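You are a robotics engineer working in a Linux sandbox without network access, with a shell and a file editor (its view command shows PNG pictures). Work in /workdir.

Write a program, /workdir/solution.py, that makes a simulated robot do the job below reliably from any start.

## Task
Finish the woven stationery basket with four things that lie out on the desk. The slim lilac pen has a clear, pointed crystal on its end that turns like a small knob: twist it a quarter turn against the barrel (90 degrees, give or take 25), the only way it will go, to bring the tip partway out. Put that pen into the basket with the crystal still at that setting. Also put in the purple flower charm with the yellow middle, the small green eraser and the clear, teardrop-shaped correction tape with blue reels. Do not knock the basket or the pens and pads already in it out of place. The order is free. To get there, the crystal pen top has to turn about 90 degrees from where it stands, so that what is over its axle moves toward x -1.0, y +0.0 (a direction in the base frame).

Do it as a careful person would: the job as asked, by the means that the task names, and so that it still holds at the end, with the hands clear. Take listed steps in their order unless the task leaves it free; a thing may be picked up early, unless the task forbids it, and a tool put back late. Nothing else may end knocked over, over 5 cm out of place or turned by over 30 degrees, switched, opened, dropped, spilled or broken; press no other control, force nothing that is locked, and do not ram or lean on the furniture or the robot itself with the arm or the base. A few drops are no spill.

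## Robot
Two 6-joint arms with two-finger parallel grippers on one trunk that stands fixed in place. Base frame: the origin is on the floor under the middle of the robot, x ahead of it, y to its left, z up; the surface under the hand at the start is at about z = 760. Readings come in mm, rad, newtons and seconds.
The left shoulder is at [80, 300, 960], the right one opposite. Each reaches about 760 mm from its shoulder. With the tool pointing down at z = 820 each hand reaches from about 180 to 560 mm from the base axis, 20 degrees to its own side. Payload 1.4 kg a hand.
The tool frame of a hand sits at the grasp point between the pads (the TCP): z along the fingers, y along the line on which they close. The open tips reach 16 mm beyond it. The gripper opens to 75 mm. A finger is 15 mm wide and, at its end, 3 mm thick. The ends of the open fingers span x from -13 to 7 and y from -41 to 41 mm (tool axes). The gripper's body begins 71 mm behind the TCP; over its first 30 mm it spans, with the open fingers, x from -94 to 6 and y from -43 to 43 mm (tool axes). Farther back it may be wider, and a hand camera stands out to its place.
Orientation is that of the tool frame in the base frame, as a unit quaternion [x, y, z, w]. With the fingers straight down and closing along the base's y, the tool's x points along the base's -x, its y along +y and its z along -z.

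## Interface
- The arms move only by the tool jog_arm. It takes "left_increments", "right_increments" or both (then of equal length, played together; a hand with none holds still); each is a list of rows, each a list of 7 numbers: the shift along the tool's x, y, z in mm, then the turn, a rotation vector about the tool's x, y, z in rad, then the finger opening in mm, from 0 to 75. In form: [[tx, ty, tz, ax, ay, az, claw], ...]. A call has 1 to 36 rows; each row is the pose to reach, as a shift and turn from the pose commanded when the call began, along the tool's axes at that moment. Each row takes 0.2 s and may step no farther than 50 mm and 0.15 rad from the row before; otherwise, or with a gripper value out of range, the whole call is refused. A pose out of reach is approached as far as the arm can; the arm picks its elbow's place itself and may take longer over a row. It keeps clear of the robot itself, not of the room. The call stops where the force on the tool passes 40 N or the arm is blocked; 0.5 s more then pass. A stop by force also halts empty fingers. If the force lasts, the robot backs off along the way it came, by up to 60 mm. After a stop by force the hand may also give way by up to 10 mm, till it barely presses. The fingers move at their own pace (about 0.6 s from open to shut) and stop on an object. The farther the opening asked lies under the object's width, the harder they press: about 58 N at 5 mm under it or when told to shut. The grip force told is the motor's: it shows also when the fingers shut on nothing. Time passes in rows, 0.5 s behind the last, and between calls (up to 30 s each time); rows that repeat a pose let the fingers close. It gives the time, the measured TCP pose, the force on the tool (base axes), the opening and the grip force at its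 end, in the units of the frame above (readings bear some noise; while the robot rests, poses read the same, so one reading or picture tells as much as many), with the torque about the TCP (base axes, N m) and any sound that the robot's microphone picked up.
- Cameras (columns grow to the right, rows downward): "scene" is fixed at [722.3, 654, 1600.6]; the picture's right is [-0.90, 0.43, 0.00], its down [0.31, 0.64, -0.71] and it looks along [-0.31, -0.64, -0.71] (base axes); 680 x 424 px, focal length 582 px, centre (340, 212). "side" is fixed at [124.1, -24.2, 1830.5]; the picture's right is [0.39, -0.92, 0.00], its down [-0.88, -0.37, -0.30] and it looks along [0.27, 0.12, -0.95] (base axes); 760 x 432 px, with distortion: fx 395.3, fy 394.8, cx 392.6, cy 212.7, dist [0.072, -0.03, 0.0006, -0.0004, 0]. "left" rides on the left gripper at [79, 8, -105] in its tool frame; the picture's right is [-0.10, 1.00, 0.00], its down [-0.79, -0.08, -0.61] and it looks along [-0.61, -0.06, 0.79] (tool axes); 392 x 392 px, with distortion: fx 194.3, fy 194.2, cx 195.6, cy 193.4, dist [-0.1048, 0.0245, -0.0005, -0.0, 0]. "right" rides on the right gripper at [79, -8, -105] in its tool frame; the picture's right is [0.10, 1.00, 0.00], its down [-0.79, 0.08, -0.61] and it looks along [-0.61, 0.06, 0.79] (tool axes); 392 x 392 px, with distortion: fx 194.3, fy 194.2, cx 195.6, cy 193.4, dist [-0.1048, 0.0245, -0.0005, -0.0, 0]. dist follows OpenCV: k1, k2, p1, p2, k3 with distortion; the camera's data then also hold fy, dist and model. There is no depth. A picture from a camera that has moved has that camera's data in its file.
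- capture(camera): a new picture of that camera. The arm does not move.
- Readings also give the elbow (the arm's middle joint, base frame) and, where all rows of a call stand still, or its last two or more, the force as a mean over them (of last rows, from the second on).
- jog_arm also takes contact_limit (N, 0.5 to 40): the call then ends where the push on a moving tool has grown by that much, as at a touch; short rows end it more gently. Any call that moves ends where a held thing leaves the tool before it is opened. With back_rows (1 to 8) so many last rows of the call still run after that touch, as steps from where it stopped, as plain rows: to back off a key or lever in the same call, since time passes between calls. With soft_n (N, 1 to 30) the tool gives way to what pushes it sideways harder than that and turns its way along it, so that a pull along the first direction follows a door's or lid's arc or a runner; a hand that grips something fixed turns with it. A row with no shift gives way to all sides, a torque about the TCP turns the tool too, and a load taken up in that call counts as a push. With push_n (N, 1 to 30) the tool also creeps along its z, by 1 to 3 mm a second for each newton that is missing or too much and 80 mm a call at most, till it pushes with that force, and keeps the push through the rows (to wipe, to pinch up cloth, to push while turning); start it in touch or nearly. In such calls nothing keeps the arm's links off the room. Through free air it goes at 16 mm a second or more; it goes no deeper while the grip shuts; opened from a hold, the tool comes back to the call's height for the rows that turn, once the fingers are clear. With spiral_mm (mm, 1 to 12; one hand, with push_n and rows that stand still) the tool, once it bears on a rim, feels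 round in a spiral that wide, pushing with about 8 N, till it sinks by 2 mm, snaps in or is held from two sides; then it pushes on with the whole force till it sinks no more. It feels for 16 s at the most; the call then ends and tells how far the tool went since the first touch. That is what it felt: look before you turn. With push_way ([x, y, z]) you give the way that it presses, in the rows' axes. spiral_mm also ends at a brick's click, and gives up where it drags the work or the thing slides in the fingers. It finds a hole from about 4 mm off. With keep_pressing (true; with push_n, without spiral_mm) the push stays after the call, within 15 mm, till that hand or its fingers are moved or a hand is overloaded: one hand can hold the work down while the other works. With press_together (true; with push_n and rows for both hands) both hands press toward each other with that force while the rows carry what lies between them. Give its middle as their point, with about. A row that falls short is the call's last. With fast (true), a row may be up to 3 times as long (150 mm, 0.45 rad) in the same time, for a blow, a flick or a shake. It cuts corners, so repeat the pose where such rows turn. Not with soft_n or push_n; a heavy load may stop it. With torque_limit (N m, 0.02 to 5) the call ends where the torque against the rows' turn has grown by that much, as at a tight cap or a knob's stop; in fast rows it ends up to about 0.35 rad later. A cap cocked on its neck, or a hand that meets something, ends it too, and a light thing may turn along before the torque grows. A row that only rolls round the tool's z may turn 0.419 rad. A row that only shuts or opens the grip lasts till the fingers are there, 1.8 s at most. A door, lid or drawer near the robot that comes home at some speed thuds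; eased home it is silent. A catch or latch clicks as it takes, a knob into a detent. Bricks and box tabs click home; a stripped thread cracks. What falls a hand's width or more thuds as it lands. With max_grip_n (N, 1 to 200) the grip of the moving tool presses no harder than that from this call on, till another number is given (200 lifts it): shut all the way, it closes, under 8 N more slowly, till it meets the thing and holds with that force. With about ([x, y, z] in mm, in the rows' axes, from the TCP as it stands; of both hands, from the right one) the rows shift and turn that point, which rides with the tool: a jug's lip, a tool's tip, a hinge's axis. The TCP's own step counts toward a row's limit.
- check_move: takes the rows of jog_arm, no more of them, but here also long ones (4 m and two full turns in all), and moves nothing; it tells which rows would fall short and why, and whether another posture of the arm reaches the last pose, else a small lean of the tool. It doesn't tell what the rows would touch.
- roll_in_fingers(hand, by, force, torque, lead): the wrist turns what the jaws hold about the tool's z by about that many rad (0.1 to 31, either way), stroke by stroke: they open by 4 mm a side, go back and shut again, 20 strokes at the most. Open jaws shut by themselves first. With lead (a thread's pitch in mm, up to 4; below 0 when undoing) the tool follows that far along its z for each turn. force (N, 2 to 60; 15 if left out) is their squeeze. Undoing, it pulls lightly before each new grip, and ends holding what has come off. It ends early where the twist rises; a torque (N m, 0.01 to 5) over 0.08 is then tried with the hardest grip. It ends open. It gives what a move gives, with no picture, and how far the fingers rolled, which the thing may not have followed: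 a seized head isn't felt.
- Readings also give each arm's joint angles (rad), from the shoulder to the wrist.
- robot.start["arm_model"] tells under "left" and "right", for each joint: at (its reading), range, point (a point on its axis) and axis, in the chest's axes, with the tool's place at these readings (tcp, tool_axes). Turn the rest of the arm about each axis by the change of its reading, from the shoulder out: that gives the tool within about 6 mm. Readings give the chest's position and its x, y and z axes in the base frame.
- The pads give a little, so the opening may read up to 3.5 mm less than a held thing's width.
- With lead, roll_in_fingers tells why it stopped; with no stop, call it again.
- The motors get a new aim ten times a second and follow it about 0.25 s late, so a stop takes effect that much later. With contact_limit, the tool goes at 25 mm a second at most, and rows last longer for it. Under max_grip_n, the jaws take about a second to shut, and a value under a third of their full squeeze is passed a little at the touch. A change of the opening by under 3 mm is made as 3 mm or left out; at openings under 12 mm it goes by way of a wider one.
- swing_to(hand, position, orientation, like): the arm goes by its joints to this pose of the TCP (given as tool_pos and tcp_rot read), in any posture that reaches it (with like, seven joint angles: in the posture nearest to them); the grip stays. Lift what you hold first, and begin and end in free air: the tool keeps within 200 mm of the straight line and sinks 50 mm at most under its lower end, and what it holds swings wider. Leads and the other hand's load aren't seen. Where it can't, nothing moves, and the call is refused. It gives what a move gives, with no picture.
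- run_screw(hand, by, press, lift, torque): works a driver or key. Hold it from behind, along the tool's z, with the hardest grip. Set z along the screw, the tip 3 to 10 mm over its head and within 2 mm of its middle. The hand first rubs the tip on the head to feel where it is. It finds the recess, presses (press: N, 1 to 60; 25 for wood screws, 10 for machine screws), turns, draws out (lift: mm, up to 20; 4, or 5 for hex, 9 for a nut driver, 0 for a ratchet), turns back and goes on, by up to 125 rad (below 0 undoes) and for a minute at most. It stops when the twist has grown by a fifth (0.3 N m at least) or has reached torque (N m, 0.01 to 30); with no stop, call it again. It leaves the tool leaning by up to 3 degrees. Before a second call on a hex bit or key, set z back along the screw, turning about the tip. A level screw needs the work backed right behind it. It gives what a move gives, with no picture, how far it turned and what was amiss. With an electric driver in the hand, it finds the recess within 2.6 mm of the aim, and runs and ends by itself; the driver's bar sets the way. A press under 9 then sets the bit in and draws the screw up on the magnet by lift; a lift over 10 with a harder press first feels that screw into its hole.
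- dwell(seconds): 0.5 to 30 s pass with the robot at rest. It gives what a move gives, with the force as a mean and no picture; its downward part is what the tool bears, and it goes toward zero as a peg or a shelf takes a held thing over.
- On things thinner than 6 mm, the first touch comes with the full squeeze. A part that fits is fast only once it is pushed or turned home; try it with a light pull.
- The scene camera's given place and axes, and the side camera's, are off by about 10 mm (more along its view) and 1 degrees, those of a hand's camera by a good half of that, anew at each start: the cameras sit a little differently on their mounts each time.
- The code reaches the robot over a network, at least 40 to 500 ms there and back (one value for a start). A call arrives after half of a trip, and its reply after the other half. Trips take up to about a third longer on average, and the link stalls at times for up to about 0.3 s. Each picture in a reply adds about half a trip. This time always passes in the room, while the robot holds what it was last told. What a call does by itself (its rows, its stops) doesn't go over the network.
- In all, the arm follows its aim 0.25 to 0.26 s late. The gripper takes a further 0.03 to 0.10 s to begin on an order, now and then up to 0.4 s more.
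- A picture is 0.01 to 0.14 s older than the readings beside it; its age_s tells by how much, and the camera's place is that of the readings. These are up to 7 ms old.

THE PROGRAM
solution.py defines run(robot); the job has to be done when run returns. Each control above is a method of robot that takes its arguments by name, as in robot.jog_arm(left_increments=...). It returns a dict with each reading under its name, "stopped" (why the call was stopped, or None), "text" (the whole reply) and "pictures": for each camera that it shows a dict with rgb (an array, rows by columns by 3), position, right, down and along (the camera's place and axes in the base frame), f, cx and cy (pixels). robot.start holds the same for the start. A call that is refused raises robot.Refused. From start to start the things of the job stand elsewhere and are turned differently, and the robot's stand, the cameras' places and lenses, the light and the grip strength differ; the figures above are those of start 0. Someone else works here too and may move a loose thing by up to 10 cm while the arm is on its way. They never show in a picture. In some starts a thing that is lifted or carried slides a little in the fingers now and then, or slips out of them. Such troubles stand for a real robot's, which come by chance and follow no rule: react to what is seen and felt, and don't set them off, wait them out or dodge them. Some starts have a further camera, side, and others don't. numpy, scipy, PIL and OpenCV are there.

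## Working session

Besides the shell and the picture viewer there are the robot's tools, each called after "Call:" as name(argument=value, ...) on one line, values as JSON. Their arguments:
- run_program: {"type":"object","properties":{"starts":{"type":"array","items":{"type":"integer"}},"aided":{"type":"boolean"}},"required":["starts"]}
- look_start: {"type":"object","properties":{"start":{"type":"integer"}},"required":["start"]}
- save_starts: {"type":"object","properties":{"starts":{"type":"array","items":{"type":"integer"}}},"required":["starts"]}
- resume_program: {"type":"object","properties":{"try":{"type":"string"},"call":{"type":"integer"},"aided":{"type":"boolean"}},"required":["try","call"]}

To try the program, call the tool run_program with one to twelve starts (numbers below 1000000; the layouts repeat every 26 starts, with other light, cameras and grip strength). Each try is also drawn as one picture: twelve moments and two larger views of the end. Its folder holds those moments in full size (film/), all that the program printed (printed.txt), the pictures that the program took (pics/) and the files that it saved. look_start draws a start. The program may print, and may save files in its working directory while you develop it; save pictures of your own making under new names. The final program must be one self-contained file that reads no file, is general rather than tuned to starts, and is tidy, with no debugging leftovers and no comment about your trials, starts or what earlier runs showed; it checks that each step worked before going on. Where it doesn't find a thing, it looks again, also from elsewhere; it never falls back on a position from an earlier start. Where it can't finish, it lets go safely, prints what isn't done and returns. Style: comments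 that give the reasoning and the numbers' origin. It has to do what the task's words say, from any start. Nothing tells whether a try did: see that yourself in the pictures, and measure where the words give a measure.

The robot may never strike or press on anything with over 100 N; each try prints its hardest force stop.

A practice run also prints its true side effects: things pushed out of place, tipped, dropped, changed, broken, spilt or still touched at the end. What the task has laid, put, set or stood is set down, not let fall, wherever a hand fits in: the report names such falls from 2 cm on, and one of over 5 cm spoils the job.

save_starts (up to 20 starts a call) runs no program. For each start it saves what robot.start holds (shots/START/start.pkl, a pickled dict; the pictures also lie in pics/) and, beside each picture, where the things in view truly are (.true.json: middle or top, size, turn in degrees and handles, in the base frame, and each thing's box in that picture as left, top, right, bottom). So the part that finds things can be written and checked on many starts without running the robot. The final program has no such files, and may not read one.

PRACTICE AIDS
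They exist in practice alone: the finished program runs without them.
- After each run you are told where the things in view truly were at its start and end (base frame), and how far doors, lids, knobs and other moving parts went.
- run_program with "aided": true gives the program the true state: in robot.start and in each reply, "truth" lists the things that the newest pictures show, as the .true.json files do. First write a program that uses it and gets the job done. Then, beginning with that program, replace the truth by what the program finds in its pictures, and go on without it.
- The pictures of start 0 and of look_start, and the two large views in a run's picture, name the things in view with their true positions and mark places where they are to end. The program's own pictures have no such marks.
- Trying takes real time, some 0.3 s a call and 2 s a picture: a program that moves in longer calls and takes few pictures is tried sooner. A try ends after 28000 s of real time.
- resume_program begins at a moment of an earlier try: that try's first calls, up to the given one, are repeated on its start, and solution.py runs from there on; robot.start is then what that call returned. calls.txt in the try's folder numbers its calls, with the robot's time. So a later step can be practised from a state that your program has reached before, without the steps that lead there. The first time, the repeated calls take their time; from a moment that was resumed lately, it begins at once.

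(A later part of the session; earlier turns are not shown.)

Call:
run_program(starts=[10,12,16,18,21,24], aided=true)

```text
start 10: the program ran to its end; ended at 578 s after 329 calls; force stops 0; side effects: marbled eraser was let fall 2 cm into its place; picture: runs/016_start10/film.png
truly, at the start (base frame, mm): lilac crystal pen middle [380.0, -23.0, 764.0], turned 0.0 degrees; crystal pen top middle [381.0, -111.0, 766.0], turned to 0.0 degrees (shut 0.0, open 180.0); woven basket middle [733.0, 45.0, 809.0], turned -90.0 degrees; flower charm middle [364.0, 198.0, 766.0], turned 40.0 degrees; marbled eraser middle [297.0, 307.0, 765.0], turned 97.0 degrees; correction tape middle [501.0, -280.0, 766.0], turned 46.0 degrees; correction tape takeup reel middle [500.0, -278.0, 765.0], turned to -0.0 degrees (shut 0.0, open 360.0); correction tape supply reel middle [513.0, -291.0, 765.0], turned to -0.0 degrees (shut 0.0, open 360.0); floral pocket mirror middle [591.0, 205.0, 765.0], turned -130.0 degrees; order pad middle [635.0, 390.0, 764.0], turned -86.0 degrees; grey floral bag clip lever middle [620.0, 118.0, 781.0], turned to -0.0 degrees (shut 0.0, open 20.0); grey floral bag clip middle [622.0, 120.0, 775.0], turned -55.0 degrees; cream note card middle [590.0, 540.0, 761.0], turned -90.0 degrees; lemon print bag clip lever middle [627.0, 82.0, 781.0], turned to -0.0 degrees (shut 0.0, open 20.0); lemon print bag clip middle [630.0, 83.0, 775.0], turned -69.0 degrees; pink flower magnet middle [688.0, 148.0, 783.0], turned -90.0 degrees
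truly, at the end (base frame, mm): lilac crystal pen middle [685.0, 14.0, 787.0], turned 155.0 degrees; crystal pen top middle [711.0, 97.0, 800.0], turned to 86.7 degrees (shut 0.0, open 180.0); woven basket middle [733.0, 45.0, 809.0], turned -90.0 degrees; flower charm middle [746.0, 79.0, 783.0], turned 41.0 degrees; marbled eraser middle [756.0, -20.0, 782.0], turned -169.0 degrees; correction tape middle [706.0, 67.0, 784.0], turned 50.0 degrees; cream note card middle [590.0, 540.0, 761.0], turned -90.0 degrees; order pad middle [635.0, 390.0, 764.0], turned -86.0 degrees; floral pocket mirror middle [591.0, 205.0, 765.0], turned -130.0 degrees; blue card offcut middle [660.0, -570.0, 760.0], turned -28.0 degrees; green note card middle [690.0, 540.0, 761.0], turned -90.0 degrees; paper flower middle [640.0, 635.0, 760.0], turned -80.0 degrees; grey floral bag clip lever middle [618.0, 119.0, 781.0], turned to -0.0 degrees (shut 0.0, open 20.0); box lid middle [620.0, -710.0, 857.0], turned -90.0 degrees; grey floral bag clip middle [620.0, 121.0, 775.0], turned -57.0 degrees; ink pad lid middle [584.0, 730.0, 775.0], turned to -0.0 degrees (shut 0.0, open 178.0)
truly, parts that move: crystal pen top turns from 0 (shut) to 180 (open) degrees: 0 at the start, 0 to 86.7 on the way, 86.7 at the end; correction tape takeup reel turns from 0 (shut) to 360 (open) degrees: -0 at the start, -0 to -0 on the way, -0 at the end; correction tape supply reel turns from 0 (shut) to 360 (open) degrees: -0 at the start, -0.2 to -0 on the way, -0.2 at the end; grey floral bag clip lever turns from 0 (shut) to 20 (open) degrees: -0 at the start, -0 to -0 on the way, -0 at the end; lemon print bag clip lever turns from 0 (shut) to 20 (open) degrees: -0 at the start, -0 to -0 on the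 way, -0 at the end; label maker power key slides from 0 (shut) to 2 (open) mm: -0 at the start, -0 to -0 on the way, -0 at the end; ink pad lid turns from 0 (shut) to 178 (open) degrees: -0 at the start, -0 to -0 on the way, -0 at the end; rainbow pocket notebook cover turns from 0 (shut) to 175 (open) degrees: -0 at the start, -0 to -0 on the way, -0 at the end
5.2] 
PLACED eraser left planned 20 moved [ 10.  -1. -23.] rel [ 20. -62. -27.]
search pen right 0.2 [371.1 -67.  760. ]
search pen right 0.12 [382.3 -40.7 760. ]
look pen 0.0 0.05 off [-15.7  -7.4 104.3]
look pen 0.0 0.04 off [ 1.1  0.7 38.8]
touched [385.3 -47.7 777.5] [-10.2  -6.5  17.6]
gripped 6.1 [379.4 -47.3 777. ]
lifted 6.1 [374.8 -41.5 797.4] #197 true [375. -18. 784.] in tool [23.4 -0.8 13.5] 
   [stopped] 199 stopped in row 5 (left hand): the held thing left the tool; the commanded pose is now the measured one
Trouble: stopped in row 5 (left hand): the held thing left the tool; the commanded pose is now the measured one.
search pen right 0.57 [374.5 -43.7 760. ]
search pen right 0.13 [386.9   1.2 760. ]
look pen 0.0 0.04 off [-17.4  -3.6 104.7]
look pen 0.0 0.04 off [ 0.7  2.5 37.7]
touched [391.   -5.3 776.8] [-11.3  -5.1  16.9]
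gripped 6.4 [382.1  -4.3 775.9]
lifted 6.1 [378.8   1.2 798. ] #236 true [379.  24. 785.] in tool [22.6 -2.1 13.1] 
presented left -1.0 grip 58.76016987891586 #242 true [391.  89. 819.] in tool [26.2 -5.7 13.3] 
   residuals [3.656407812916916, 1.9950724490728464, 2.028959955479513]
pen at [ 5.  14.7 -4.1] [ 1.  -0.8 -0.3] vs true [-12.6   1.6   0.8]
   residuals [2.9552691591706393, 1.5771324728196316, 3.4269290024980394]
pen at [-2.8  1.1  1.7] [-0.2 -0.3 -0.2] vs true [-13.3   4.4   0.5]
before (array([388. ,  40.4, 916.9]), array([-0.1, -0.5,  0.9]), 0.1)
closed 10.7 (array([387. ,  41.6, 918. ]), array([-0.1, -0.4,  0.9]), -0.0)
twisted 23 10.4 (array([386.9,  42.4, 915.9]), array([-0.1, -0.5,  0.9]), 17.1)
twisted 46 10.4 (array([386.9,  43.4, 915.9]), array([-0.1, -0.5,  0.9]), 40.3)
twisted 70 10.4 (array([388. ,  43.3, 915.9]), array([-0.1, -0.5,  0.9]), 63.7)
twisted 93 10.4 (array([387.9,  43.2, 915.8]), array([-0.1, -0.5,  0.9]), 86.7)
drop pen left [-50.  45.   0.] 36 [-20.9  72.3  23.4  47.9   6.8 -79.1]
low [672.6  40.7 828.2] [ 1.  -0.4  1.3] #286 true [675.  23. 812.] in tool [18.  -0.1 16. ] 
touched [681.   34.4 802.5] [ 12.   -7.7 -11.6] #288 true [684.  16. 788.] in tool [18.  -0.8 15.3] 
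PLACED pen left planned 36 moved [ 0. -1. -1.] rel [-48. -31. -22.]
MOVED [('grey floral bag clip lever', 2, 0), ('grey floral bag clip', 2, -2), ('lemon print bag clip lever', 12, 0), ('lemon print bag clip', 13, 6), ('long marker cap', 4, 1), ('white pencil', 4, 0), ('teal highlighter', 5, 2), ('black twin marker', 3, 1), ('floral washi tape', 3, 0), ('magenta washi tape', 2, 1), ('teal highlighter cap', 5, 2)]

start 12: the program ran to its end; ended at 419 s after 261 calls; force stops 0; side effects: none; picture: runs/016_start12/film.png
truly, at the start (base frame, mm): lilac crystal pen middle [380.0, -73.0, 764.0], turned 0.0 degrees; crystal pen top middle [381.0, -161.0, 766.0], turned to 0.0 degrees (shut 0.0, open 180.0); woven basket middle [733.0, -5.0, 809.0], turned -90.0 degrees; flower charm middle [309.0, 228.0, 766.0], turned -172.0 degrees; marbled eraser middle [484.0, 208.0, 765.0], turned -7.0 degrees; correction tape middle [468.0, -169.0, 766.0], turned -26.0 degrees; correction tape supply reel middle [460.0, -184.0, 765.0], turned to -0.0 degrees (shut 0.0, open 360.0); correction tape takeup reel middle [469.0, -167.0, 765.0], turned to -0.0 degrees (shut 0.0, open 360.0); order pad middle [635.0, 340.0, 764.0], turned -86.0 degrees; floral pocket mirror middle [591.0, 155.0, 765.0], turned -130.0 degrees; cream note card middle [590.0, 490.0, 761.0], turned -90.0 degrees; long marker cap middle [621.0, -68.0, 775.0], turned 83.0 degrees; grey floral bag clip lever middle [620.0, 68.0, 781.0], turned to -0.0 degrees (shut 0.0, open 20.0); grey floral bag clip middle [622.0, 70.0, 775.0], turned -55.0 degrees; lemon print bag clip lever middle [627.0, 32.0, 781.0], turned to -0.0 degrees (shut 0.0, open 20.0); pink flower magnet middle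 [688.0, 98.0, 783.0], turned -90.0 degrees
truly, at the end (base frame, mm): lilac crystal pen middle [757.0, 17.0, 785.0], turned -158.0 degrees; crystal pen top middle [724.0, 98.0, 784.0], turned to 90.6 degrees (shut 0.0, open 180.0); woven basket middle [733.0, -5.0, 809.0], turned -90.0 degrees; flower charm middle [740.0, 16.0, 776.0], turned 150.0 degrees; marbled eraser middle [715.0, 14.0, 783.0], turned -26.0 degrees; correction tape middle [764.0, -41.0, 775.0], turned 27.0 degrees; cream note card middle [590.0, 490.0, 761.0], turned -90.0 degrees; order pad middle [635.0, 340.0, 764.0], turned -86.0 degrees; floral pocket mirror middle [591.0, 155.0, 765.0], turned -130.0 degrees; paper flower middle [640.0, 585.0, 760.0], turned -80.0 degrees; green note card middle [690.0, 490.0, 761.0], turned -90.0 degrees; ink pad lid middle [584.0, 680.0, 775.0], turned to -0.0 degrees (shut 0.0, open 178.0); ink pad middle [584.0, 680.0, 767.0], turned -90.0 degrees; blue card offcut middle [660.0, -620.0, 760.0], turned -28.0 degrees
truly, parts that move: crystal pen top turns from 0 (shut) to 180 (open) degrees: 0 at the start, 0 to 90.6 on the way, 90.6 at the end; correction tape supply reel turns from 0 (shut) to 360 (open) degrees: -0 at the start, -0 to 0.8 on the way, 0.8 at the end; correction tape takeup reel turns from 0 (shut) to 360 (open) degrees: -0 at the start, -0 to 0.1 on the way, 0.1 at the end; grey floral bag clip lever turns from 0 (shut) to 20 (open) degrees: -0 at the start, -0 to -0 on the way, -0 at the end; lemon print bag clip lever turns from 0 (shut) to 20 (open) degrees: -0 at the start, -0 to -0 on the way, -0 at the end; ink pad lid turns from 0 (shut) to 178 (open) degrees: -0 at the start, -0 to -0 on the way, -0 at the end; rainbow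 pocket notebook cover turns from 0 (shut) to 175 (open) degrees: -0 at the start, -0 to -0 on the way, -0 at the end; blue pocket notebook cover turns from 0 (shut) to 175 (open) degrees: -0 at the start, -0 to -0 on the way, -0 at the end
.6 13. ] 
drop eraser left [-30.  30.   0.] 30 [-24.8  75.   23.6  37.   -8.3  88.3]
low [700.9  22.4 830.5] [-0.4 -2.1  2.2] #131 true [707.  17. 824.] in tool [-0.9  0.8 10.4] 
touched [706.5  19.3 790.4] [  7.7  -6.4 -24.3] #133 true [713.  14. 785.] in tool [-0.7  1.4  9.8] 
PLACED eraser left planned 30 moved [ 2. -1. -2.] rel [-18.  18. -26.]
search pen right 0.06 [ 364.5 -106.1  760. ]
look pen 0.0 0.05 off [-10.2 -18.6 101.7]
look pen 0.0 0.27 off [-38.4 -40.3  37.8]
look pen 0.0 0.04 off [ -8.9  -1.9 102.9]
look pen 0.0 0.06 off [-1.1  1.6 38.6]
touched [431.2 -28.4 777.6] [18.2  1.3 17.6]
gripped 6.2 [426.9 -27.2 777.7]
lifted 6.2 [421.3 -30.1 798.7] #170 true [422. -21. 784.] in tool [-9.3  1.6 14.5] 
presented right 1.0 grip 42.07214420659504 #176 true [385. -82. 838.] in tool [-7.7 -2.1 11.7] 
   residuals [0.31443679276111786, 1.4624959243327227, 1.4978138719900176]
pen at [ -0.4 -11.   -3.5] [-0.4 -3.8  1.7] vs true [-1.2  2.4  0.3]
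   residuals [2.016803468956399, 0.8117782879141768, 2.5785332049671714]
pen at [-0.1  1.9  3.1] [-0.5  0.7 -0.4] vs true [-0.5  1.9 -3.4]
before (array([372.5, -40.4, 937.2]), array([-0.1,  0.4,  0.9]), 0.1)
closed 10.5 (array([373.6, -40.4, 937.3]), array([-0.1,  0.4,  0.9]), -0.0)
twisted 22 10.5 (array([371.4, -41.7, 940.3]), array([-0.1,  0.4,  0.9]), 21.1)
twisted 46 10.5 (array([372.6, -41.8, 941.4]), array([-0.1,  0.4,  0.9]), 44.2)
twisted 69 10.5 (array([372.6, -40.8, 943.4]), array([-0.1,  0.4,  0.9]), 67.3)
twisted 93 10.5 (array([372.6, -40.6, 939.3]), array([-0.1,  0.4,  0.9]), 90.6)
drop pen right [-10.  60.   0.] 50 [ 21.5  80.4  24.3  18.4   1.6 109. ]
low [726.8  13.7 839.4] [-0.3  1.1  3.2] #218 true [734.   6. 836.] in tool [-9.7  2.4  4.8] 
touched [732.1  15.9 799.9] [  7.4   4.2 -22. ] #220 true [739.   8. 797.] in tool [-9.7  2.5  4.2] 
PLACED pen right planned 50 moved [ 18.   9. -12.] rel [ 24.  22. -24.]
MOVED [('long marker cap', 3, 0), ('grey floral bag clip lever', 3, 0), ('grey floral bag clip', 2, -3), ('lemon print bag clip lever', 9, 0), ('pink flower magnet', 9, -4), ('black twin marker', 3, 0), ('beaded pen', 4, 2), ('yellow flower magnet', 11, -4), ('lemon print bag clip', 10, 6), ('teal highlighter', 4, 5), ('rainbow pocket notebook cover', 6, 0), ('rainbow pocket notebook', 5, -9), ('blue pocket notebook cover', 5, 0), ('blue pocket notebook', 5, -6), ('floral washi tape', 6, 10), ('mint sticky note pad', 9, -3), ('teal highlighter cap', 5, 5), ('magenta washi tape', 2, 8)]

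start 16: the program ran to its end; ended at 500 s after 272 calls; force stops 0; side effects: none; picture: runs/016_start16/film.png
truly, at the start (base frame, mm): lilac crystal pen middle [380.0, -73.0, 764.0], turned 0.0 degrees; crystal pen top middle [381.0, -161.0, 766.0], turned to 0.0 degrees (shut 0.0, open 180.0); woven basket middle [733.0, -5.0, 809.0], turned -90.0 degrees; flower charm middle [426.0, 71.0, 766.0], turned 110.0 degrees; marbled eraser middle [329.0, 275.0, 765.0], turned -114.0 degrees; correction tape middle [431.0, -158.0, 766.0], turned 31.0 degrees; correction tape supply reel middle [439.0, -172.0, 765.0], turned to 0.0 degrees (shut 0.0, open 360.0); correction tape takeup reel middle [430.0, -156.0, 765.0], turned to 0.0 degrees (shut 0.0, open 360.0); order pad middle [635.0, 340.0, 764.0], turned -86.0 degrees; floral pocket mirror middle [591.0, 155.0, 765.0], turned -130.0 degrees; cream note card middle [590.0, 490.0, 761.0], turned -90.0 degrees; long marker cap middle [621.0, -68.0, 775.0], turned 83.0 degrees; grey floral bag clip lever middle [620.0, 68.0, 781.0], turned to -0.0 degrees (shut 0.0, open 20.0); grey floral bag clip middle [622.0, 70.0, 775.0], turned -55.0 degrees; lemon print bag clip lever middle [627.0, 32.0, 781.0], turned to -0.0 degrees (shut 0.0, open 20.0); pink flower magnet middle [688.0, 98.0, 783.0], turned -90.0 degrees
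truly, at the end (base frame, mm): lilac crystal pen middle [778.0, 21.0, 789.0], turned 118.0 degrees; crystal pen top middle [744.0, 102.0, 785.0], turned to 90.4 degrees (shut 0.0, open 180.0); woven basket middle [733.0, -5.0, 809.0], turned -90.0 degrees; flower charm middle [737.0, 25.0, 784.0], turned 84.0 degrees; marbled eraser middle [702.0, -16.0, 786.0], turned -39.0 degrees; correction tape middle [695.0, 54.0, 784.0], turned 31.0 degrees; cream note card middle [590.0, 490.0, 761.0], turned -90.0 degrees; order pad middle [635.0, 340.0, 764.0], turned -86.0 degrees; floral pocket mirror middle [591.0, 155.0, 765.0], turned -130.0 degrees; paper flower middle [640.0, 585.0, 760.0], turned -80.0 degrees; green note card middle [690.0, 490.0, 761.0], turned -90.0 degrees; ink pad lid middle [584.0, 680.0, 775.0], turned to -0.0 degrees (shut 0.0, open 178.0); ink pad middle [584.0, 680.0, 767.0], turned -90.0 degrees; blue card offcut middle [660.0, -620.0, 760.0], turned -28.0 degrees
truly, parts that move: crystal pen top turns from 0 (shut) to 180 (open) degrees: 0 at the start, 0 to 90.4 on the way, 90.4 at the end; correction tape supply reel turns from 0 (shut) to 360 (open) degrees: 0 at the start, 0 to 0 on the way, 0 at the end; correction tape takeup reel turns from 0 (shut) to 360 (open) degrees: 0 at the start, 0 to 0 on the way, 0 at the end; grey floral bag clip lever turns from 0 (shut) to 20 (open) degrees: -0 at the start, -0 to -0 on the way, -0 at the end; lemon print bag clip lever turns from 0 (shut) to 20 (open) degrees: -0 at the start, -0 to -0 on the way, -0 at the end; ink pad lid turns from 0 (shut) to 178 (open) degrees: -0 at the start, -0 to -0 on the way, -0 at the end; rainbow pocket notebook cover turns from 0 (shut) to 175 (open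) degrees: -0 at the start, -0 to -0 on the way, -0 at the end; blue pocket notebook cover turns from 0 (shut) to 175 (open) degrees: -0 at the start, -0 to -0 on the way, -0 at the end
ok eraser 0.0 0.06 off [-1.8  1.1 37.9]
touched [330.  275.  775.3] [ 3.8 -0.8 15.3]
gripped 25.8 [330.1 273.7 775.2]
lifted 24.5 [324.1 275.2 809.1] #141 true [323. 276. 799.] in tool [ 1.1  0.6 10.1] 
drop eraser left [-50.   0.   0.] 29 [-22.1  75.3  23.2  36.5  -1.6 -78.4]
low [682.   -4.5 832.6] [ 0.4 -0.9  4.9] #148 true [686.  -9. 825.] in tool [2.7 1.3 9.2] 
touched [688.6  -8.  799.6] [  9.5  -5.4 -14.7] #150 true [693. -13. 794.] in tool [ 2.7 -0.2  8.3] 
PLACED eraser left planned 29 moved [ 9. -3. -8.] rel [-31. -11. -23.]
search pen right 0.07 [389.2 -95.8 760. ]
look pen 0.0 0.02 off [-16.5   5.5 103.9]
look pen 0.0 0.02 off [-1.1  2.2 37.2]
touched [378.  -62.7 778.6] [19.   1.3 18.5]
gripped 6.3 [384.6 -60.  778.2]
lifted 6.3 [380.2 -64.1 803.3] #180 true [385. -75. 788.] in tool [10.8 -4.6 15.4] 
presented right 1.0 grip 34.00014339641801 #185 true [395. -80. 843.] in tool [-2.2  6.6  8. ] 
   residuals [0.7014849772596587, 0.9688033938569599, 1.2026675374283997]
pen at [ 11.5  -7.6 -12.6] [ 3.2  0.7 -0. ] vs true [0.  0.3 3.8]
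   residuals [1.9342895367510644, 0.47272149941699115, 1.9599629192851258]
pen at [2.1 1.4 3.7] [ 0.5  0.5 -0.2] vs true [-0.   2.9 -0.4]
before (array([385.4, -33.5, 937.9]), array([-0.1,  0.4,  0.9]), -0.0)
closed 11.0 (array([387.6, -33.5, 937.9]), array([-0.1,  0.4,  0.9]), -0.0)
twisted 23 10.8 (array([386.4, -34.6, 938. ]), array([-0.1,  0.4,  0.9]), 20.7)
twisted 46 10.8 (array([386.4, -35.7, 939. ]), array([-0.1,  0.4,  0.9]), 43.4)
twisted 69 10.8 (array([387.5, -35.9, 939.1]), array([-0.1,  0.4,  0.9]), 67.0)
twisted 93 10.8 (array([387.6, -35.6, 936. ]), array([-0.1,  0.4,  0.9]), 90.4)
drop pen right [ 0. 60.  0.] 50 [ 21.3  84.3  23.7   7.    2.  109.1]
low [739.7  17.1 840.5] [0.6 1.1 5.5] #230 true [755.  13. 816.] in tool [-15.3 -13.2  21.1] 
touched [742.1  18.8 824.4] [5.4 3.8 4. ] #231 true [757.  15. 801.] in tool [-14.8 -12.9  20. ] 
PLACED pen right planned 50 moved [ 21.   6. -12.] rel [ 45.  26. -20.]
MOVED [('lemon print bag clip lever', 7, 0), ('pink flower magnet', 13, -3), ('yellow flower magnet', 13, -4), ('lemon print bag clip', 8, 5), ('teal highlighter', 6, 1), ('floral click pen', 3, 0), ('rainbow pocket notebook cover', 7, 0), ('rainbow pocket notebook', 6, -10), ('blue pocket notebook cover', 4, 0), ('blue pocket notebook', 4, -7), ('floral washi tape', 4, 1), ('mint sticky note pad', 12, -3), ('floral pen button', 2, 0), ('teal highlighter cap', 5, 1), ('giant paper clip', 3, 1)]

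start 18: the program ran to its end; ended at 494 s after 319 calls; force stops 0; side effects: none; picture: runs/016_start18/film.png
truly, at the start (base frame, mm): lilac crystal pen middle [330.0, -23.0, 764.0], turned 0.0 degrees; crystal pen top middle [331.0, -111.0, 766.0], turned to 0.0 degrees (shut 0.0, open 180.0); woven basket middle [683.0, 45.0, 809.0], turned -90.0 degrees; flower charm middle [321.0, 352.0, 766.0], turned -52.0 degrees; marbled eraser middle [263.0, 235.0, 765.0], turned -118.0 degrees; correction tape middle [265.0, -267.0, 766.0], turned 66.0 degrees; correction tape supply reel middle [281.0, -274.0, 765.0], turned to -0.0 degrees (shut 0.0, open 360.0); correction tape takeup reel middle [264.0, -266.0, 765.0], turned to -0.0 degrees (shut 0.0, open 360.0); floral pocket mirror middle [541.0, 205.0, 765.0], turned -130.0 degrees; order pad middle [585.0, 390.0, 764.0], turned -86.0 degrees; grey floral bag clip lever middle [570.0, 118.0, 781.0], turned to -0.0 degrees (shut 0.0, open 20.0); grey floral bag clip middle [572.0, 120.0, 775.0], turned -55.0 degrees; cream note card middle [540.0, 540.0, 761.0], turned -90.0 degrees; lemon print bag clip lever middle [577.0, 82.0, 781.0], turned to -0.0 degrees (shut 0.0, open 20.0); pink flower magnet middle [638.0, 148.0, 783.0], turned -90.0 degrees; lemon print bag clip middle [580.0, 83.0, 775.0], turned -69.0 degrees
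truly, at the end (base frame, mm): lilac crystal pen middle [594.0, 24.0, 785.0], turned 152.0 degrees; crystal pen top middle [629.0, 104.0, 793.0], turned to 89.0 degrees (shut 0.0, open 180.0); woven basket middle [683.0, 45.0, 809.0], turned -90.0 degrees; flower charm middle [654.0, 80.0, 781.0], turned -74.0 degrees; marbled eraser middle [625.0, 70.0, 784.0], turned -45.0 degrees; correction tape middle [669.0, 32.0, 788.0], turned -156.0 degrees; order pad middle [585.0, 390.0, 764.0], turned -86.0 degrees; cream note card middle [540.0, 540.0, 761.0], turned -90.0 degrees; floral pocket mirror middle [541.0, 205.0, 765.0], turned -130.0 degrees; blue card offcut middle [610.0, -570.0, 760.0], turned -28.0 degrees; green note card middle [640.0, 540.0, 761.0], turned -90.0 degrees; paper flower middle [590.0, 635.0, 760.0], turned -80.0 degrees; grey floral bag clip lever middle [569.0, 119.0, 781.0], turned to -0.0 degrees (shut 0.0, open 20.0); grey floral bag clip middle [571.0, 121.0, 775.0], turned -57.0 degrees; box lid middle [570.0, -710.0, 857.0], turned -90.0 degrees; gift box middle [570.0, -710.0, 808.0], turned -90.0 degrees
truly, parts that move: crystal pen top turns from 0 (shut) to 180 (open) degrees: 0 at the start, 0 to 89 on the way, 89 at the end; correction tape supply reel turns from 0 (shut) to 360 (open) degrees: -0 at the start, -0 to -0 on the way, -0 at the end; correction tape takeup reel turns from 0 (shut) to 360 (open) degrees: -0 at the start, -0 to -0 on the way, -0 at the end; grey floral bag clip lever turns from 0 (shut) to 20 (open) degrees: -0 at the start, -0 to -0 on the way, -0 at the end; lemon print bag clip lever turns from 0 (shut) to 20 (open) degrees: -0 at the start, -0 to -0 on the way, -0 at the end; label maker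 power key slides from 0 (shut) to 2 (open) mm: -0 at the start, -0 to -0 on the way, -0 at the end; biscuit clip lever turns from 0 (shut) to 16 (open) degrees: -0 at the start, -0 to -0 on the way, -0 at the end; ink pad lid turns from 0 (shut) to 178 (open) degrees: -0 at the start, -0 to -0 on the way, -0 at the end
.6 760. ]
search eraser left 0.29 [280.3 240.  760. ]
search eraser left 0.11 [240.6 255.8 760. ]
look eraser 0.0 0.03 off [-31.8  -8.2 101. ]
look eraser 0.0 0.03 off [ -2.9   1.7 100.6]
look eraser 0.0 0.05 off [ 1.5 -2.4 38.3]
touched [265.1 234.2 777.3] [ 1.   0.1 17.3]
gripped 25.0 [266.  237.2 776.6]
lifted 25.0 [259.7 239.2 812.3] #181 true [258. 241. 800.] in tool [ 2.   0.8 12.4] 
drop eraser left [-70.  30.   0.] 13 [-20.6  70.1  23.7  66.7   8.1 -81.8]
low [613.   69.6 814.6] [-0.3 -1.2  3.1] #188 true [617.  78. 799.] in tool [-6.3  5.7 16.1] 
touched [619.8  66.3 805.9] [ 9.4 -5.5  5.9] #189 true [624.  74. 791.] in tool [-5.8  5.5 15.3] 
PLACED eraser left planned 13 moved [ 0. -1. -6.] rel [-57.  27. -24.]
search pen right 0.67 [323.5 -76.1 760. ]
search pen right 0.07 [327.4 -39.8 760. ]
look pen 0.0 0.03 off [-21.9   3.  105. ]
look pen 0.0 0.05 off [-4.4 -4.2 38.5]
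look pen 0.0 0.06 off [-0.8  0.3 37.2]
touched [334.1 -56.6 782.1] [-10.4  -5.2  22.3]
gripped 6.1 [339.9 -58.5 781.9]
lifted 6.1 [336.9 -52.1 804.4] #226 true [336. -18. 787.] in tool [34.1 -3.3 17.2] 
presented left -1.0 grip 61.01973964479336 #230 true [339.  93. 826.] in tool [22.2 -1.3  6. ] 
   residuals [1.7500301378996286, 1.0542766318816243, 0.9365346974829503]
pen at [ 9.8 17.4  4.4] [ 4.5 -0.   0.4] vs true [-8.1 -0.1 -0.6]
   residuals [1.7415876336354688, 0.831008936535051, 2.4860480113961927]
pen at [-1.4 -1.5  2.8] [-0.2  0.4  0.2] vs true [-7.7  1.2 -4. ]
before (array([334.2,  49. , 923.2]), array([-0. , -0.4,  0.9]), 0.3)
closed 11.0 (array([334.3,  49.1, 924.3]), array([-0. , -0.4,  0.9]), 0.0)
twisted 22 11.0 (array([335.3,  49.9, 922.2]), array([-0. , -0.4,  0.9]), 20.8)
twisted 46 10.8 (array([335.1,  49.8, 921.1]), array([-0. , -0.4,  0.9]), 43.1)
twisted 70 11.0 (array([335.1,  49.6, 921. ]), array([-0. , -0.4,  0.9]), 66.0)
twisted 93 11.0 (array([335.1,  49.4, 919.9]), array([-0. , -0.5,  0.9]), 88.9)
drop pen left [-70.  30.   0.] 17 [-24.7  69.5  25.6  66.1   9.4 -85.6]
low [598.7  34.9 814. ] [ 2.1 -1.1  5.4] #277 true [595.  25. 796.] in tool [13.6  4.6 15.1] 
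touched [599.3  34.  802.6] [ 5.6 -3.3  5.5] #278 true [595.  23. 785.] in tool [14.7  4.5 14.6] 
PLACED pen left planned 17 moved [-1.  1.  0.] rel [-89. -21. -24.]
MOVED [('lemon print bag clip lever', 19, 0), ('lemon print bag clip', 20, 8), ('yellow flower magnet', 4, -2), ('teal highlighter', 7, 2), ('floral click pen', 3, 1), ('floral pen button', 3, 0), ('teal highlighter cap', 8, 2)]

start 21: the program ran to its end; ended at 1992 s after 1219 calls; force stops 0; side effects: none; picture: runs/016_start21/film.png
truly, at the start (base frame, mm): lilac crystal pen middle [280.0, -123.0, 764.0], turned 0.0 degrees; crystal pen top middle [281.0, -211.0, 766.0], turned to 0.0 degrees (shut 0.0, open 180.0); woven basket middle [633.0, -55.0, 809.0], turned -90.0 degrees; flower charm middle [250.0, 112.0, 766.0], turned 2.0 degrees; marbled eraser middle [378.0, 151.0, 765.0], turned -13.0 degrees; correction tape middle [387.0, -287.0, 766.0], turned -146.0 degrees; correction tape takeup reel middle [388.0, -289.0, 765.0], turned to -0.0 degrees (shut 0.0, open 360.0); correction tape supply reel middle [378.0, -273.0, 765.0], turned to -0.0 degrees (shut 0.0, open 360.0); order pad middle [535.0, 290.0, 764.0], turned -86.0 degrees; cream note card middle [490.0, 440.0, 761.0], turned -90.0 degrees; long marker cap middle [521.0, -118.0, 775.0], turned 83.0 degrees; floral pocket mirror middle [491.0, 105.0, 765.0], turned -130.0 degrees; green note card middle [590.0, 440.0, 761.0], turned -90.0 degrees; white pencil middle [575.0, -113.0, 774.0], turned 83.0 degrees; empty tape core middle [650.0, -350.0, 767.0], turned -90.0 degrees; black twin marker middle [586.0, -126.0, 775.0], turned 83.0 degrees
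truly, at the end (base frame, mm): lilac crystal pen middle [199.0, -134.0, 764.0], turned -41.0 degrees; crystal pen top middle [142.0, -201.0, 764.0], turned to 6.1 degrees (shut 0.0, open 180.0); woven basket middle [633.0, -55.0, 809.0], turned -90.0 degrees; flower charm middle [255.0, 15.0, 766.0], turned -4.0 degrees; marbled eraser middle [575.0, -30.0, 774.0], turned 139.0 degrees; correction tape middle [610.0, -36.0, 783.0], turned 31.0 degrees; cream note card middle [490.0, 440.0, 761.0], turned -90.0 degrees; order pad middle [535.0, 290.0, 764.0], turned -86.0 degrees; ink pad lid middle [484.0, 630.0, 775.0], turned to -0.0 degrees (shut 0.0, open 178.0); ink pad middle [484.0, 630.0, 767.0], turned -90.0 degrees; empty tape core middle [650.0, -350.0, 767.0], turned -90.0 degrees; long marker cap middle [521.0, -118.0, 775.0], turned 83.0 degrees; floral pocket mirror middle [491.0, 105.0, 765.0], turned -130.0 degrees; label maker power key middle [687.0, -492.0, 801.0], slid to -0.0 (shut 0.0, open 2.0); red ribbon spool middle [698.0, 397.0, 793.0], turned -90.0 degrees; pink card offcut middle [610.0, 615.0, 760.0], turned -82.0 degrees
truly, parts that move: crystal pen top turns from 0 (shut) to 180 (open) degrees: 0 at the start, 0 to 6.1 on the way, 6.1 at the end; correction tape takeup reel turns from 0 (shut) to 360 (open) degrees: -0 at the start, -0 to -0 on the way, -0 at the end; correction tape supply reel turns from 0 (shut) to 360 (open) degrees: -0 at the start, -0 to -0 on the way, -0 at the end; ink pad lid turns from 0 (shut) to 178 (open) degrees: -0 at the start, -0 to -0 on the way, -0 at the end; blue pocket notebook cover turns from 0 (shut) to 175 (open) degrees: -0 at the start, -0 to -0 on the way, -0 at the end; grey floral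 bag clip lever turns from 0 (shut) to 20 (open) degrees: -0 at the start, -0 to -0 on the way, -0 at the end; lemon print bag clip lever turns from 0 (shut) to 20 (open) degrees: -0 at the start, -0 to -0 on the way, -0 at the end; label maker power key slides from 0 (shut) to 2 (open) mm: -0 at the start, -0 to -0 on the way, -0 at the end
eft 0.01 [257.7  19.1 760. ]
look charm 0.0 0.02 off [  0.1  -2.6 105.2]
look charm 0.0 0.07 off [ 0.2  2.8 55.8]
touched [235.  -61.8 780.1] [-85.6  -2.6  20.2]
gripped 0.0 [230.1 -60.8 778.1]
Trouble: the fingers did not close properly on the charm.
search charm left 1.4 [558.4 389.5 760. ]
search charm left 0.03 [258.1  20.2 760. ]
look charm 0.0 0.01 off [ -0.6  -9.1 104.5]
look charm 0.0 0.34 off [-30.6  36.7  39.2]
look charm 0.5 0.15 off [-7.8 29.6 39.5]
look charm 0.0 0.05 off [50.7  2.8 33. ]
look charm 0.0 0.03 off [  4.3 -10.4 101.2]
look charm 0.0 0.11 off [-83.9  -0.8  66.8]
look charm 0.0 0.03 off [ -1.9  -8.4 102.8]
look charm 0.0 0.04 off [ 0.3  1.5 56.3]
touched [260.1  19.3 813.6] [-0.3 -1.  53.6]
gripped 0.0 [260.3  19.2 813.5]
Trouble: the fingers did not close properly on the charm.
search charm left 0.03 [258.   20.2 760. ]
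look charm 0.0 0.01 off [ -1.8  -8.7 105.6]
look charm 0.0 0.12 off [-47.2  30.7  64.9]
look charm 0.0 0.01 off [ -1.6  -9.4 100.7]
look charm 0.0 0.13 off [-84.5   3.8  65.6]
look charm 0.0 0.03 off [  0.2  -9.  104.7]
look charm 0.0 0.05 off [ 1.5  3.2 56.9]
touched [261.1  21.6 814.3] [ 1.1  2.4 54.3]
gripped 0.0 [260.8  20.6 811.7]
Trouble: the fingers did not close properly on the charm.
search charm left 0.02 [258.   20.4 760. ]
look charm 0.0 0.01 off [  1.5  -2.6 103.7]
look charm 0.0 0.05 off [ 1.5  2.9 55.1]
touched [261.9  22.9 814.2] [ 0.8  4.  54.2]
gripped 0.0 [260.9  21.1 810.8]
Trouble: the fingers did not close properly on the charm.
search charm left 0.01 [257.9  20.3 760. ]
look charm 0.0 0.03 off [  1.1  -3.7 102.1]
look charm 0.0 0.01 off [ 3.1 -0.7 52. ]
look charm 0.0 0.02 off [11.6  5.9 55.2]
look charm 0.0 0.03 off [10.6  5.2 55.2]
look charm 0.0 0.01 off [  1.2 -21.9  41. ]
look charm 0.0 0.08 off [11.3  4.5 34.7]
look charm 0.0 0.02 off [ -3.4 -20.2  35. ]
look charm 0.0 0.04 off [12.4  7.  35.6]
Trouble: the hand does not come to rest over the charm.
left out charm left 0.01 [258.3  19.1 760. ]
left out charm left 0.01 [257.2  16.7 760. ]
left out pen left 0.35 [ 191.5 -144.   760. ]
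left out charm right 0.05 [250.8  -4.7 760. ]
left out charm right 0.05 [259.6   7.7 760. ]
Not done: the charm is not in the basket.
Not done: the pen is not in the basket.
Not done: the crystal is not at a quarter turn.
MOVED [('blue pocket notebook cover', 4, 0), ('grey floral bag clip lever', 10, 0), ('grey floral bag clip', 9, 2), ('lemon print bag clip lever', 16, 0), ('lemon print bag clip', 16, 12)]

start 24: the program ran to its end; ended at 475 s after 254 calls; force stops 0; side effects: none; picture: runs/016_start24/film.png
truly, at the start (base frame, mm): lilac crystal pen middle [330.0, -73.0, 764.0], turned 0.0 degrees; crystal pen top middle [331.0, -161.0, 766.0], turned to 0.0 degrees (shut 0.0, open 180.0); woven basket middle [683.0, -5.0, 809.0], turned -90.0 degrees; flower charm middle [481.0, 253.0, 766.0], turned 106.0 degrees; marbled eraser middle [324.0, 393.0, 765.0], turned 163.0 degrees; correction tape middle [285.0, -328.0, 766.0], turned -107.0 degrees; correction tape takeup reel middle [287.0, -329.0, 765.0], turned to -0.0 degrees (shut 0.0, open 360.0); correction tape supply reel middle [269.0, -323.0, 765.0], turned to -0.0 degrees (shut 0.0, open 360.0); order pad middle [585.0, 340.0, 764.0], turned -86.0 degrees; floral pocket mirror middle [541.0, 155.0, 765.0], turned -130.0 degrees; cream note card middle [540.0, 490.0, 761.0], turned -90.0 degrees; grey floral bag clip lever middle [570.0, 68.0, 781.0], turned to -0.0 degrees (shut 0.0, open 20.0); long marker cap middle [571.0, -68.0, 775.0], turned 83.0 degrees; grey floral bag clip middle [572.0, 70.0, 775.0], turned -55.0 degrees; empty tape core middle [700.0, -300.0, 767.0], turned -90.0 degrees; pink flower magnet middle [638.0, 98.0, 783.0], turned -90.0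 degrees
truly, at the end (base frame, mm): lilac crystal pen middle [667.0, -12.0, 786.0], turned -8.0 degrees; crystal pen top middle [656.0, 75.0, 785.0], turned to 92.6 degrees (shut 0.0, open 180.0); woven basket middle [683.0, -5.0, 809.0], turned -90.0 degrees; flower charm middle [686.0, 40.0, 782.0], turned 95.0 degrees; marbled eraser middle [625.0, 0.0, 783.0], turned 138.0 degrees; correction tape middle [690.0, -12.0, 788.0], turned -173.0 degrees; cream note card middle [540.0, 490.0, 761.0], turned -90.0 degrees; order pad middle [585.0, 340.0, 764.0], turned -86.0 degrees; floral pocket mirror middle [541.0, 155.0, 765.0], turned -130.0 degrees; blue card offcut middle [610.0, -620.0, 760.0], turned -28.0 degrees; empty tape core middle [700.0, -300.0, 767.0], turned -90.0 degrees; label maker power key middle [737.0, -442.0, 801.0], slid to -0.0 (shut 0.0, open 2.0); long marker cap middle [571.0, -68.0, 775.0], turned 83.0 degrees; grey floral bag clip lever middle [569.0, 68.0, 781.0], turned to -0.0 degrees (shut 0.0, open 20.0); label maker print key middle [737.0, -498.0, 801.0], slid to -0.0 (shut 0.0, open 2.0); grey floral bag clip middle [571.0, 70.0, 775.0], turned -55.0 degrees
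truly, parts that move: crystal pen top turns from 0 (shut) to 180 (open) degrees: 0 at the start, 0 to 92.6 on the way, 92.6 at the end; correction tape takeup reel turns from 0 (shut) to 360 (open) degrees: -0 at the start, -0 to -0 on the way, 0 at the end; correction tape supply reel turns from 0 (shut) to 360 (open) degrees: -0 at the start, -0 to -0 on the way, 0 at the end; grey floral bag clip lever turns from 0 (shut) to 20 (open) degrees: -0 at the start, -0 to -0 on the way, -0 at the end; ink pad lid turns from 0 (shut) to 178 (open) degrees: -0 at the start, -0 to -0 on the way, -0 at the end; lemon print bag clip lever turns from 0 (shut) to 20 (open) degrees: -0 at the start, -0 to -0 on the way, -0 at the end; label maker power key slides from 0 (shut) to 2 (open) mm: -0 at the start, -0 to -0 on the way, -0 at the end; biscuit clip lever turns from 0 (shut) to 16 (open) degrees: -0 at the start, -0 to -0 on the way, -0 at the end
true [655.  11. 798.] in tool [-9.3 -6.8 18.2] 
touched [657.   18.4 815.4] [ 9.8  4.1 12.1] #88 true [662.  14. 796.] in tool [-9.  -6.7 17.2] 
PLACED tape right planned 14 moved [ 1. -6. -6.] rel [-18.  14. -19.]
search eraser left 0.04 [322.7 395.4 760. ]
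look eraser 0.0 0.06 off [ 5.3  0.9 37.6]
look eraser 0.0 0.05 off [-1.5 -1.9 37.2]
touched [326.4 392.4 776. ] [ 4.4  5.4 15.8]
gripped 25.0 [324.  392.1 775.7]
lifted 25.0 [319.9 389.8 810.5] #119 true [321. 390. 799.] in tool [-0.4 -1.1 11.5] 
drop eraser left [-70.  15.   0.] 15 [-26.3  72.   22.2  57.2   5.5 -70.1]
low [613.9  -1.8 817.1] [ 1.4 -0.7  3.4] #124 true [618.   0. 803.] in tool [-0.4  5.  13.9] 
touched [617.6  -5.7 804.9] [ 7.8 -5.9  3.4] #125 true [622.  -4. 791.] in tool [-0.6  5.  13.8] 
PLACED eraser left planned 15 moved [ 3.  5. -8.] rel [-58.   5. -26.]
search pen right 0.05 [336.4 -99.6 760. ]
look pen 0.0 0.03 off [-13.3   7.9 103.9]
look pen 0.0 0.0 off [-0.6  3.7 39.4]
look pen 0.0 0.01 off [ 1.4  1.2 38.9]
touched [327.7 -63.1 778.3] [19.   1.8 18.2]
gripped 6.2 [332.  -61.2 778.1]
lifted 6.2 [328.5 -64.9 806.6] #159 true [333. -76. 792.] in tool [11.  -4.3 14.8] 
presented right 1.0 grip 33.01751978708458 #163 true [344. -79. 844.] in tool [-1.4  5.6  9.1] 
   residuals [0.5093500050434439, 0.8187055294413665, 1.069544235391007]
pen at [  8.3 -10.7  -9.3] [-0.6  1.9 -1.1] vs true [-6.2 -0.6  2. ]
   residuals [2.5443540273774357, 1.884342253852477, 1.2016459528053272]
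pen at [-0.   3.   3.5] [ 0.6  0.4 -0.1] vs true [-4.4  0.3 -2.6]
before (array([330.8, -31.3, 937.7]), array([-0.1,  0.5,  0.9]), -0.0)
closed 10.7 (array([331.9, -31.3, 937.7]), array([-0.1,  0.5,  0.9]), 0.2)
twisted 23 10.7 (array([329.7, -30.3, 939.7]), array([-0.1,  0.5,  0.9]), 22.4)
twisted 46 10.7 (array([330.9, -30.5, 940.8]), array([-0.1,  0.4,  0.9]), 45.5)
twisted 70 10.7 (array([330.9, -30.5, 941.9]), array([-0.1,  0.4,  0.9]), 69.1)
twisted 93 10.7 (array([332. , -30.4, 939.8]), array([-0.1,  0.5,  0.9]), 92.5)
drop pen right [-30.  45.   0.] 30 [ 21.9  70.9  29.1  47.    1.4 107.9]
low [656.7  -9.8 821.7] [-0.5  0.4 -0.4] #212 true [663. -14. 801.] in tool [-8.8 -5.6 19.4] 
touched [663.2  -6.5 817.8] [8.7 4.7 8.5] #213 true [670. -11. 798.] in tool [-9.2 -5.4 18.6] 
PLACED pen right planned 30 moved [ -5.  -2. -11.] rel [-16.  -7. -23.]
MOVED [('pink flower magnet', 8, -1), ('teal highlighter', 11, 5), ('floral click pen', 2, 1), ('floral pen button', 2, 0), ('teal highlighter cap', 13, 5)]
```

```bash
cd /workdir; head -60 runs/016_start21/printed.txt | cut -c1-170; echo ...; grep -n "pen\|twist\|closed\|resid" runs/016_start21/printed.txt | cut -c1-170 | head -70
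```

```text
left shift [1.3 0.3 7.4] 0.59 [None, array([629., -45., 828.]), array([624.5, -52.5, 828. ])]
right shift [ 3.1  0.6 -1.4] 0.65 [array([611., -69., 828.]), array([644. , -64.5, 828. ]), None]
basket [633.8 -57.5 828. ] [array([647., -57., 828.]), array([626.8, -48.8, 828. ]), array([627.5, -66.8, 828. ])] true [633. -55. 809.]
search charm left 0.05 [250.9 115.1 760. ]
look charm 0.0 0.06 off [  0.1  -1.8 103.5]
look charm 0.0 0.02 off [54.6 83.7 58.7]
look charm 0.0 0.02 off [-0.4 -0.6 97.7]
look charm 0.0 0.07 off [-0.9  3.4 55.8]
touched [261.2  20.  814.1] [-0.5  0.7 54.1]
gripped 0.0 [261.2  19.7 813.9]
Trouble: the fingers did not close properly on the charm.
search charm left 0.02 [258.2  20.2 760. ]
look charm 0.0 0.03 off [  0.6  -4.3 103.4]
look charm 0.0 0.03 off [-0.4 -0.1 50.9]
touched [259.2  30.1 812.1] [ 9.8  6.2 51.8]
gripped 0.0 [259.   30.5 810.1]
Trouble: the fingers did not close properly on the charm.
search charm left 1.59 [545.6 392.  760. ]
search charm left 0.02 [258.1  20.3 760. ]
look charm 0.0 0.04 off [ -1.6  -3.6 102.8]
look charm 0.0 0.89 off [-197.1  -75.9   58. ]
look charm 0.5 0.07 off [-1.3  3.  55.8]
touched [265.1  38.4 808. ] [-4.  18.8 47.8]
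gripped 0.0 [264.7  37.5 807.2]
Trouble: the fingers did not close properly on the charm.
search charm left 0.02 [257.9  20.1 760. ]
look charm 0.0 0.03 off [ -0.8  -3.7 103.5]
look charm 0.0 0.05 off [-3.2 -0.7 46.4]
look charm 0.0 0.03 off [ 11.9 -39.2  53.5]
look charm 0.0 0.04 off [-3.5 -2.2 98. ]
look charm 0.0 0.29 off [-6.2  2.9 55.2]
look charm 0.0 0.05 off [  1.8 -20.8  57.5]
look charm 0.0 0.17 off [10.6 -6.1 61.3]
look charm 0.0 0.03 off [-35.8  16.3  46.5]
Trouble: the hand does not come to rest over the charm.
search charm left 1.83 [560.8 388.1 760. ]
search charm left 0.03 [257.6  20.2 760. ]
look charm 0.0 0.01 off [ -0.3  -5.8 104.7]
look charm 0.0 0.06 off [-49.2  30.   64.8]
look charm 0.0 0.04 off [ -4.6 -10.2 102.9]
look charm 0.0 0.03 off [-1.8 -0.  56.6]
touched [260.1  18.8 814.4] [-1.5 -1.2 54.4]
gripped 0.0 [259.6  19.  813.8]
Trouble: the fingers did not close properly on the charm.
search charm left 0.03 [257.7  19.6 760. ]
look charm 0.0 0.01 off [  0.8  -2.8 104. ]
look charm 0.0 0.03 off [ 1.   3.3 55.2]
touched [261.2  20.8 813.8] [ 0.3  1.6 53.8]
gripped 0.0 [261.5  20.7 813.5]
Trouble: the fingers did not close properly on the charm.
search tape right 0.07 [ 358.7 -280.5  760. ]
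look tape 0.0 0.03 off [  6.7  14.8 103.4]
look tape 0.0 0.06 off [-0.8  1.8 37.8]
touched [ 377.2 -268.9  775.1] [ 2.6 -4.  15. ]
gripped 29.6 [ 371.7 -271.7  774.7]
lifted 29.6 [ 364.2 -272.4  805.9] #313 true [ 368. -275.  796.] in tool [-4.6  1.5  9.8] 
drop tape right [-30.  15.   0.] 11 [ 29.8  68.4  30.2  61.5  -6.6 -92.3]
low [611.9 -56.6 815. ] [0.2 0.6 2.7] #320 true [612. -58. 802.] in tool [-0.4  5.2 12. ] 
touched [615.1 -52.3 804.9] [6.  6.4 4.1] #321 true [615. -52. 793.] in tool [-1.9  4.4 10.9] 
PLACED tape right planned 11 moved [ 4.  2. -8.] rel [-14.   5. -25.]
...
71:search pen right 0.09 [ 268.7 -158.1  760. ]
72:look pen 0.0 0.05 off [-12.7 -15.6 100.3]
73:look pen 0.0 0.05 off [ 0.6  0.1 37.6]
81:search pen left 0.34 [ 192.3 -142.6  760. ]
82:search pen right 0.32 [ 197.8 -144.5  760. ]
83:search pen left 1.72 [ 214.3 -102.5  760. ]
84:Trouble: the pen is not to be seen on the desk.
85:search pen left 0.32 [ 191.9 -143.8  760. ]
86:search pen right 0.31 [ 198.1 -144.   760. ]
87:search pen left 1.36 [524.3 532.9 760. ]
88:Trouble: the pen is not to be seen on the desk.
89:search pen left 0.32 [ 192.8 -143.2  760. ]
90:search pen right 0.3 [ 186.5 -151.5  760. ]
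91:look pen 0.0 None off None
92:look pen 0.5 None off None
93:look pen -1.0 0.23 off [ -8.1  31.2 104.9]
94:look pen 0.0 None off None
95:look pen 0.5 0.33 off [-19.1  14.  103.5]
96:look pen -1.0 0.14 off [-33.8  44.4 103.6]
97:look pen 0.0 None off None
98:look pen 0.5 None off None
99:look pen -1.0 0.16 off [-36.1  42.2 101.8]
100:look pen 0.0 None off None
101:look pen 0.5 None off None
102:look pen -1.0 0.18 off [-32.8  45.3 101. ]
103:look pen 0.0 0.28 off [ -4.6  17.5 100.5]
104:look pen 0.0 0.28 off [ -5.1  17.2 100.4]
105:look pen 0.0 0.27 off [ -4.   17.7 100.4]
106:look pen 0.0 0.27 off [ -4.6  17.1 100.4]
107:Trouble: the hand does not come to rest over the pen.
108:search pen right 0.32 [ 197.2 -144.5  760. ]
109:search pen left 1.63 [ 213.9 -103.1  760. ]
110:Trouble: the pen is not to be seen on the desk.
113:left out pen left 0.34 [ 192.1 -143.9  760. ]
173:left out pen left 0.35 [ 191.5 -144.   760. ]
177:Not done: the pen is not in the basket.
```

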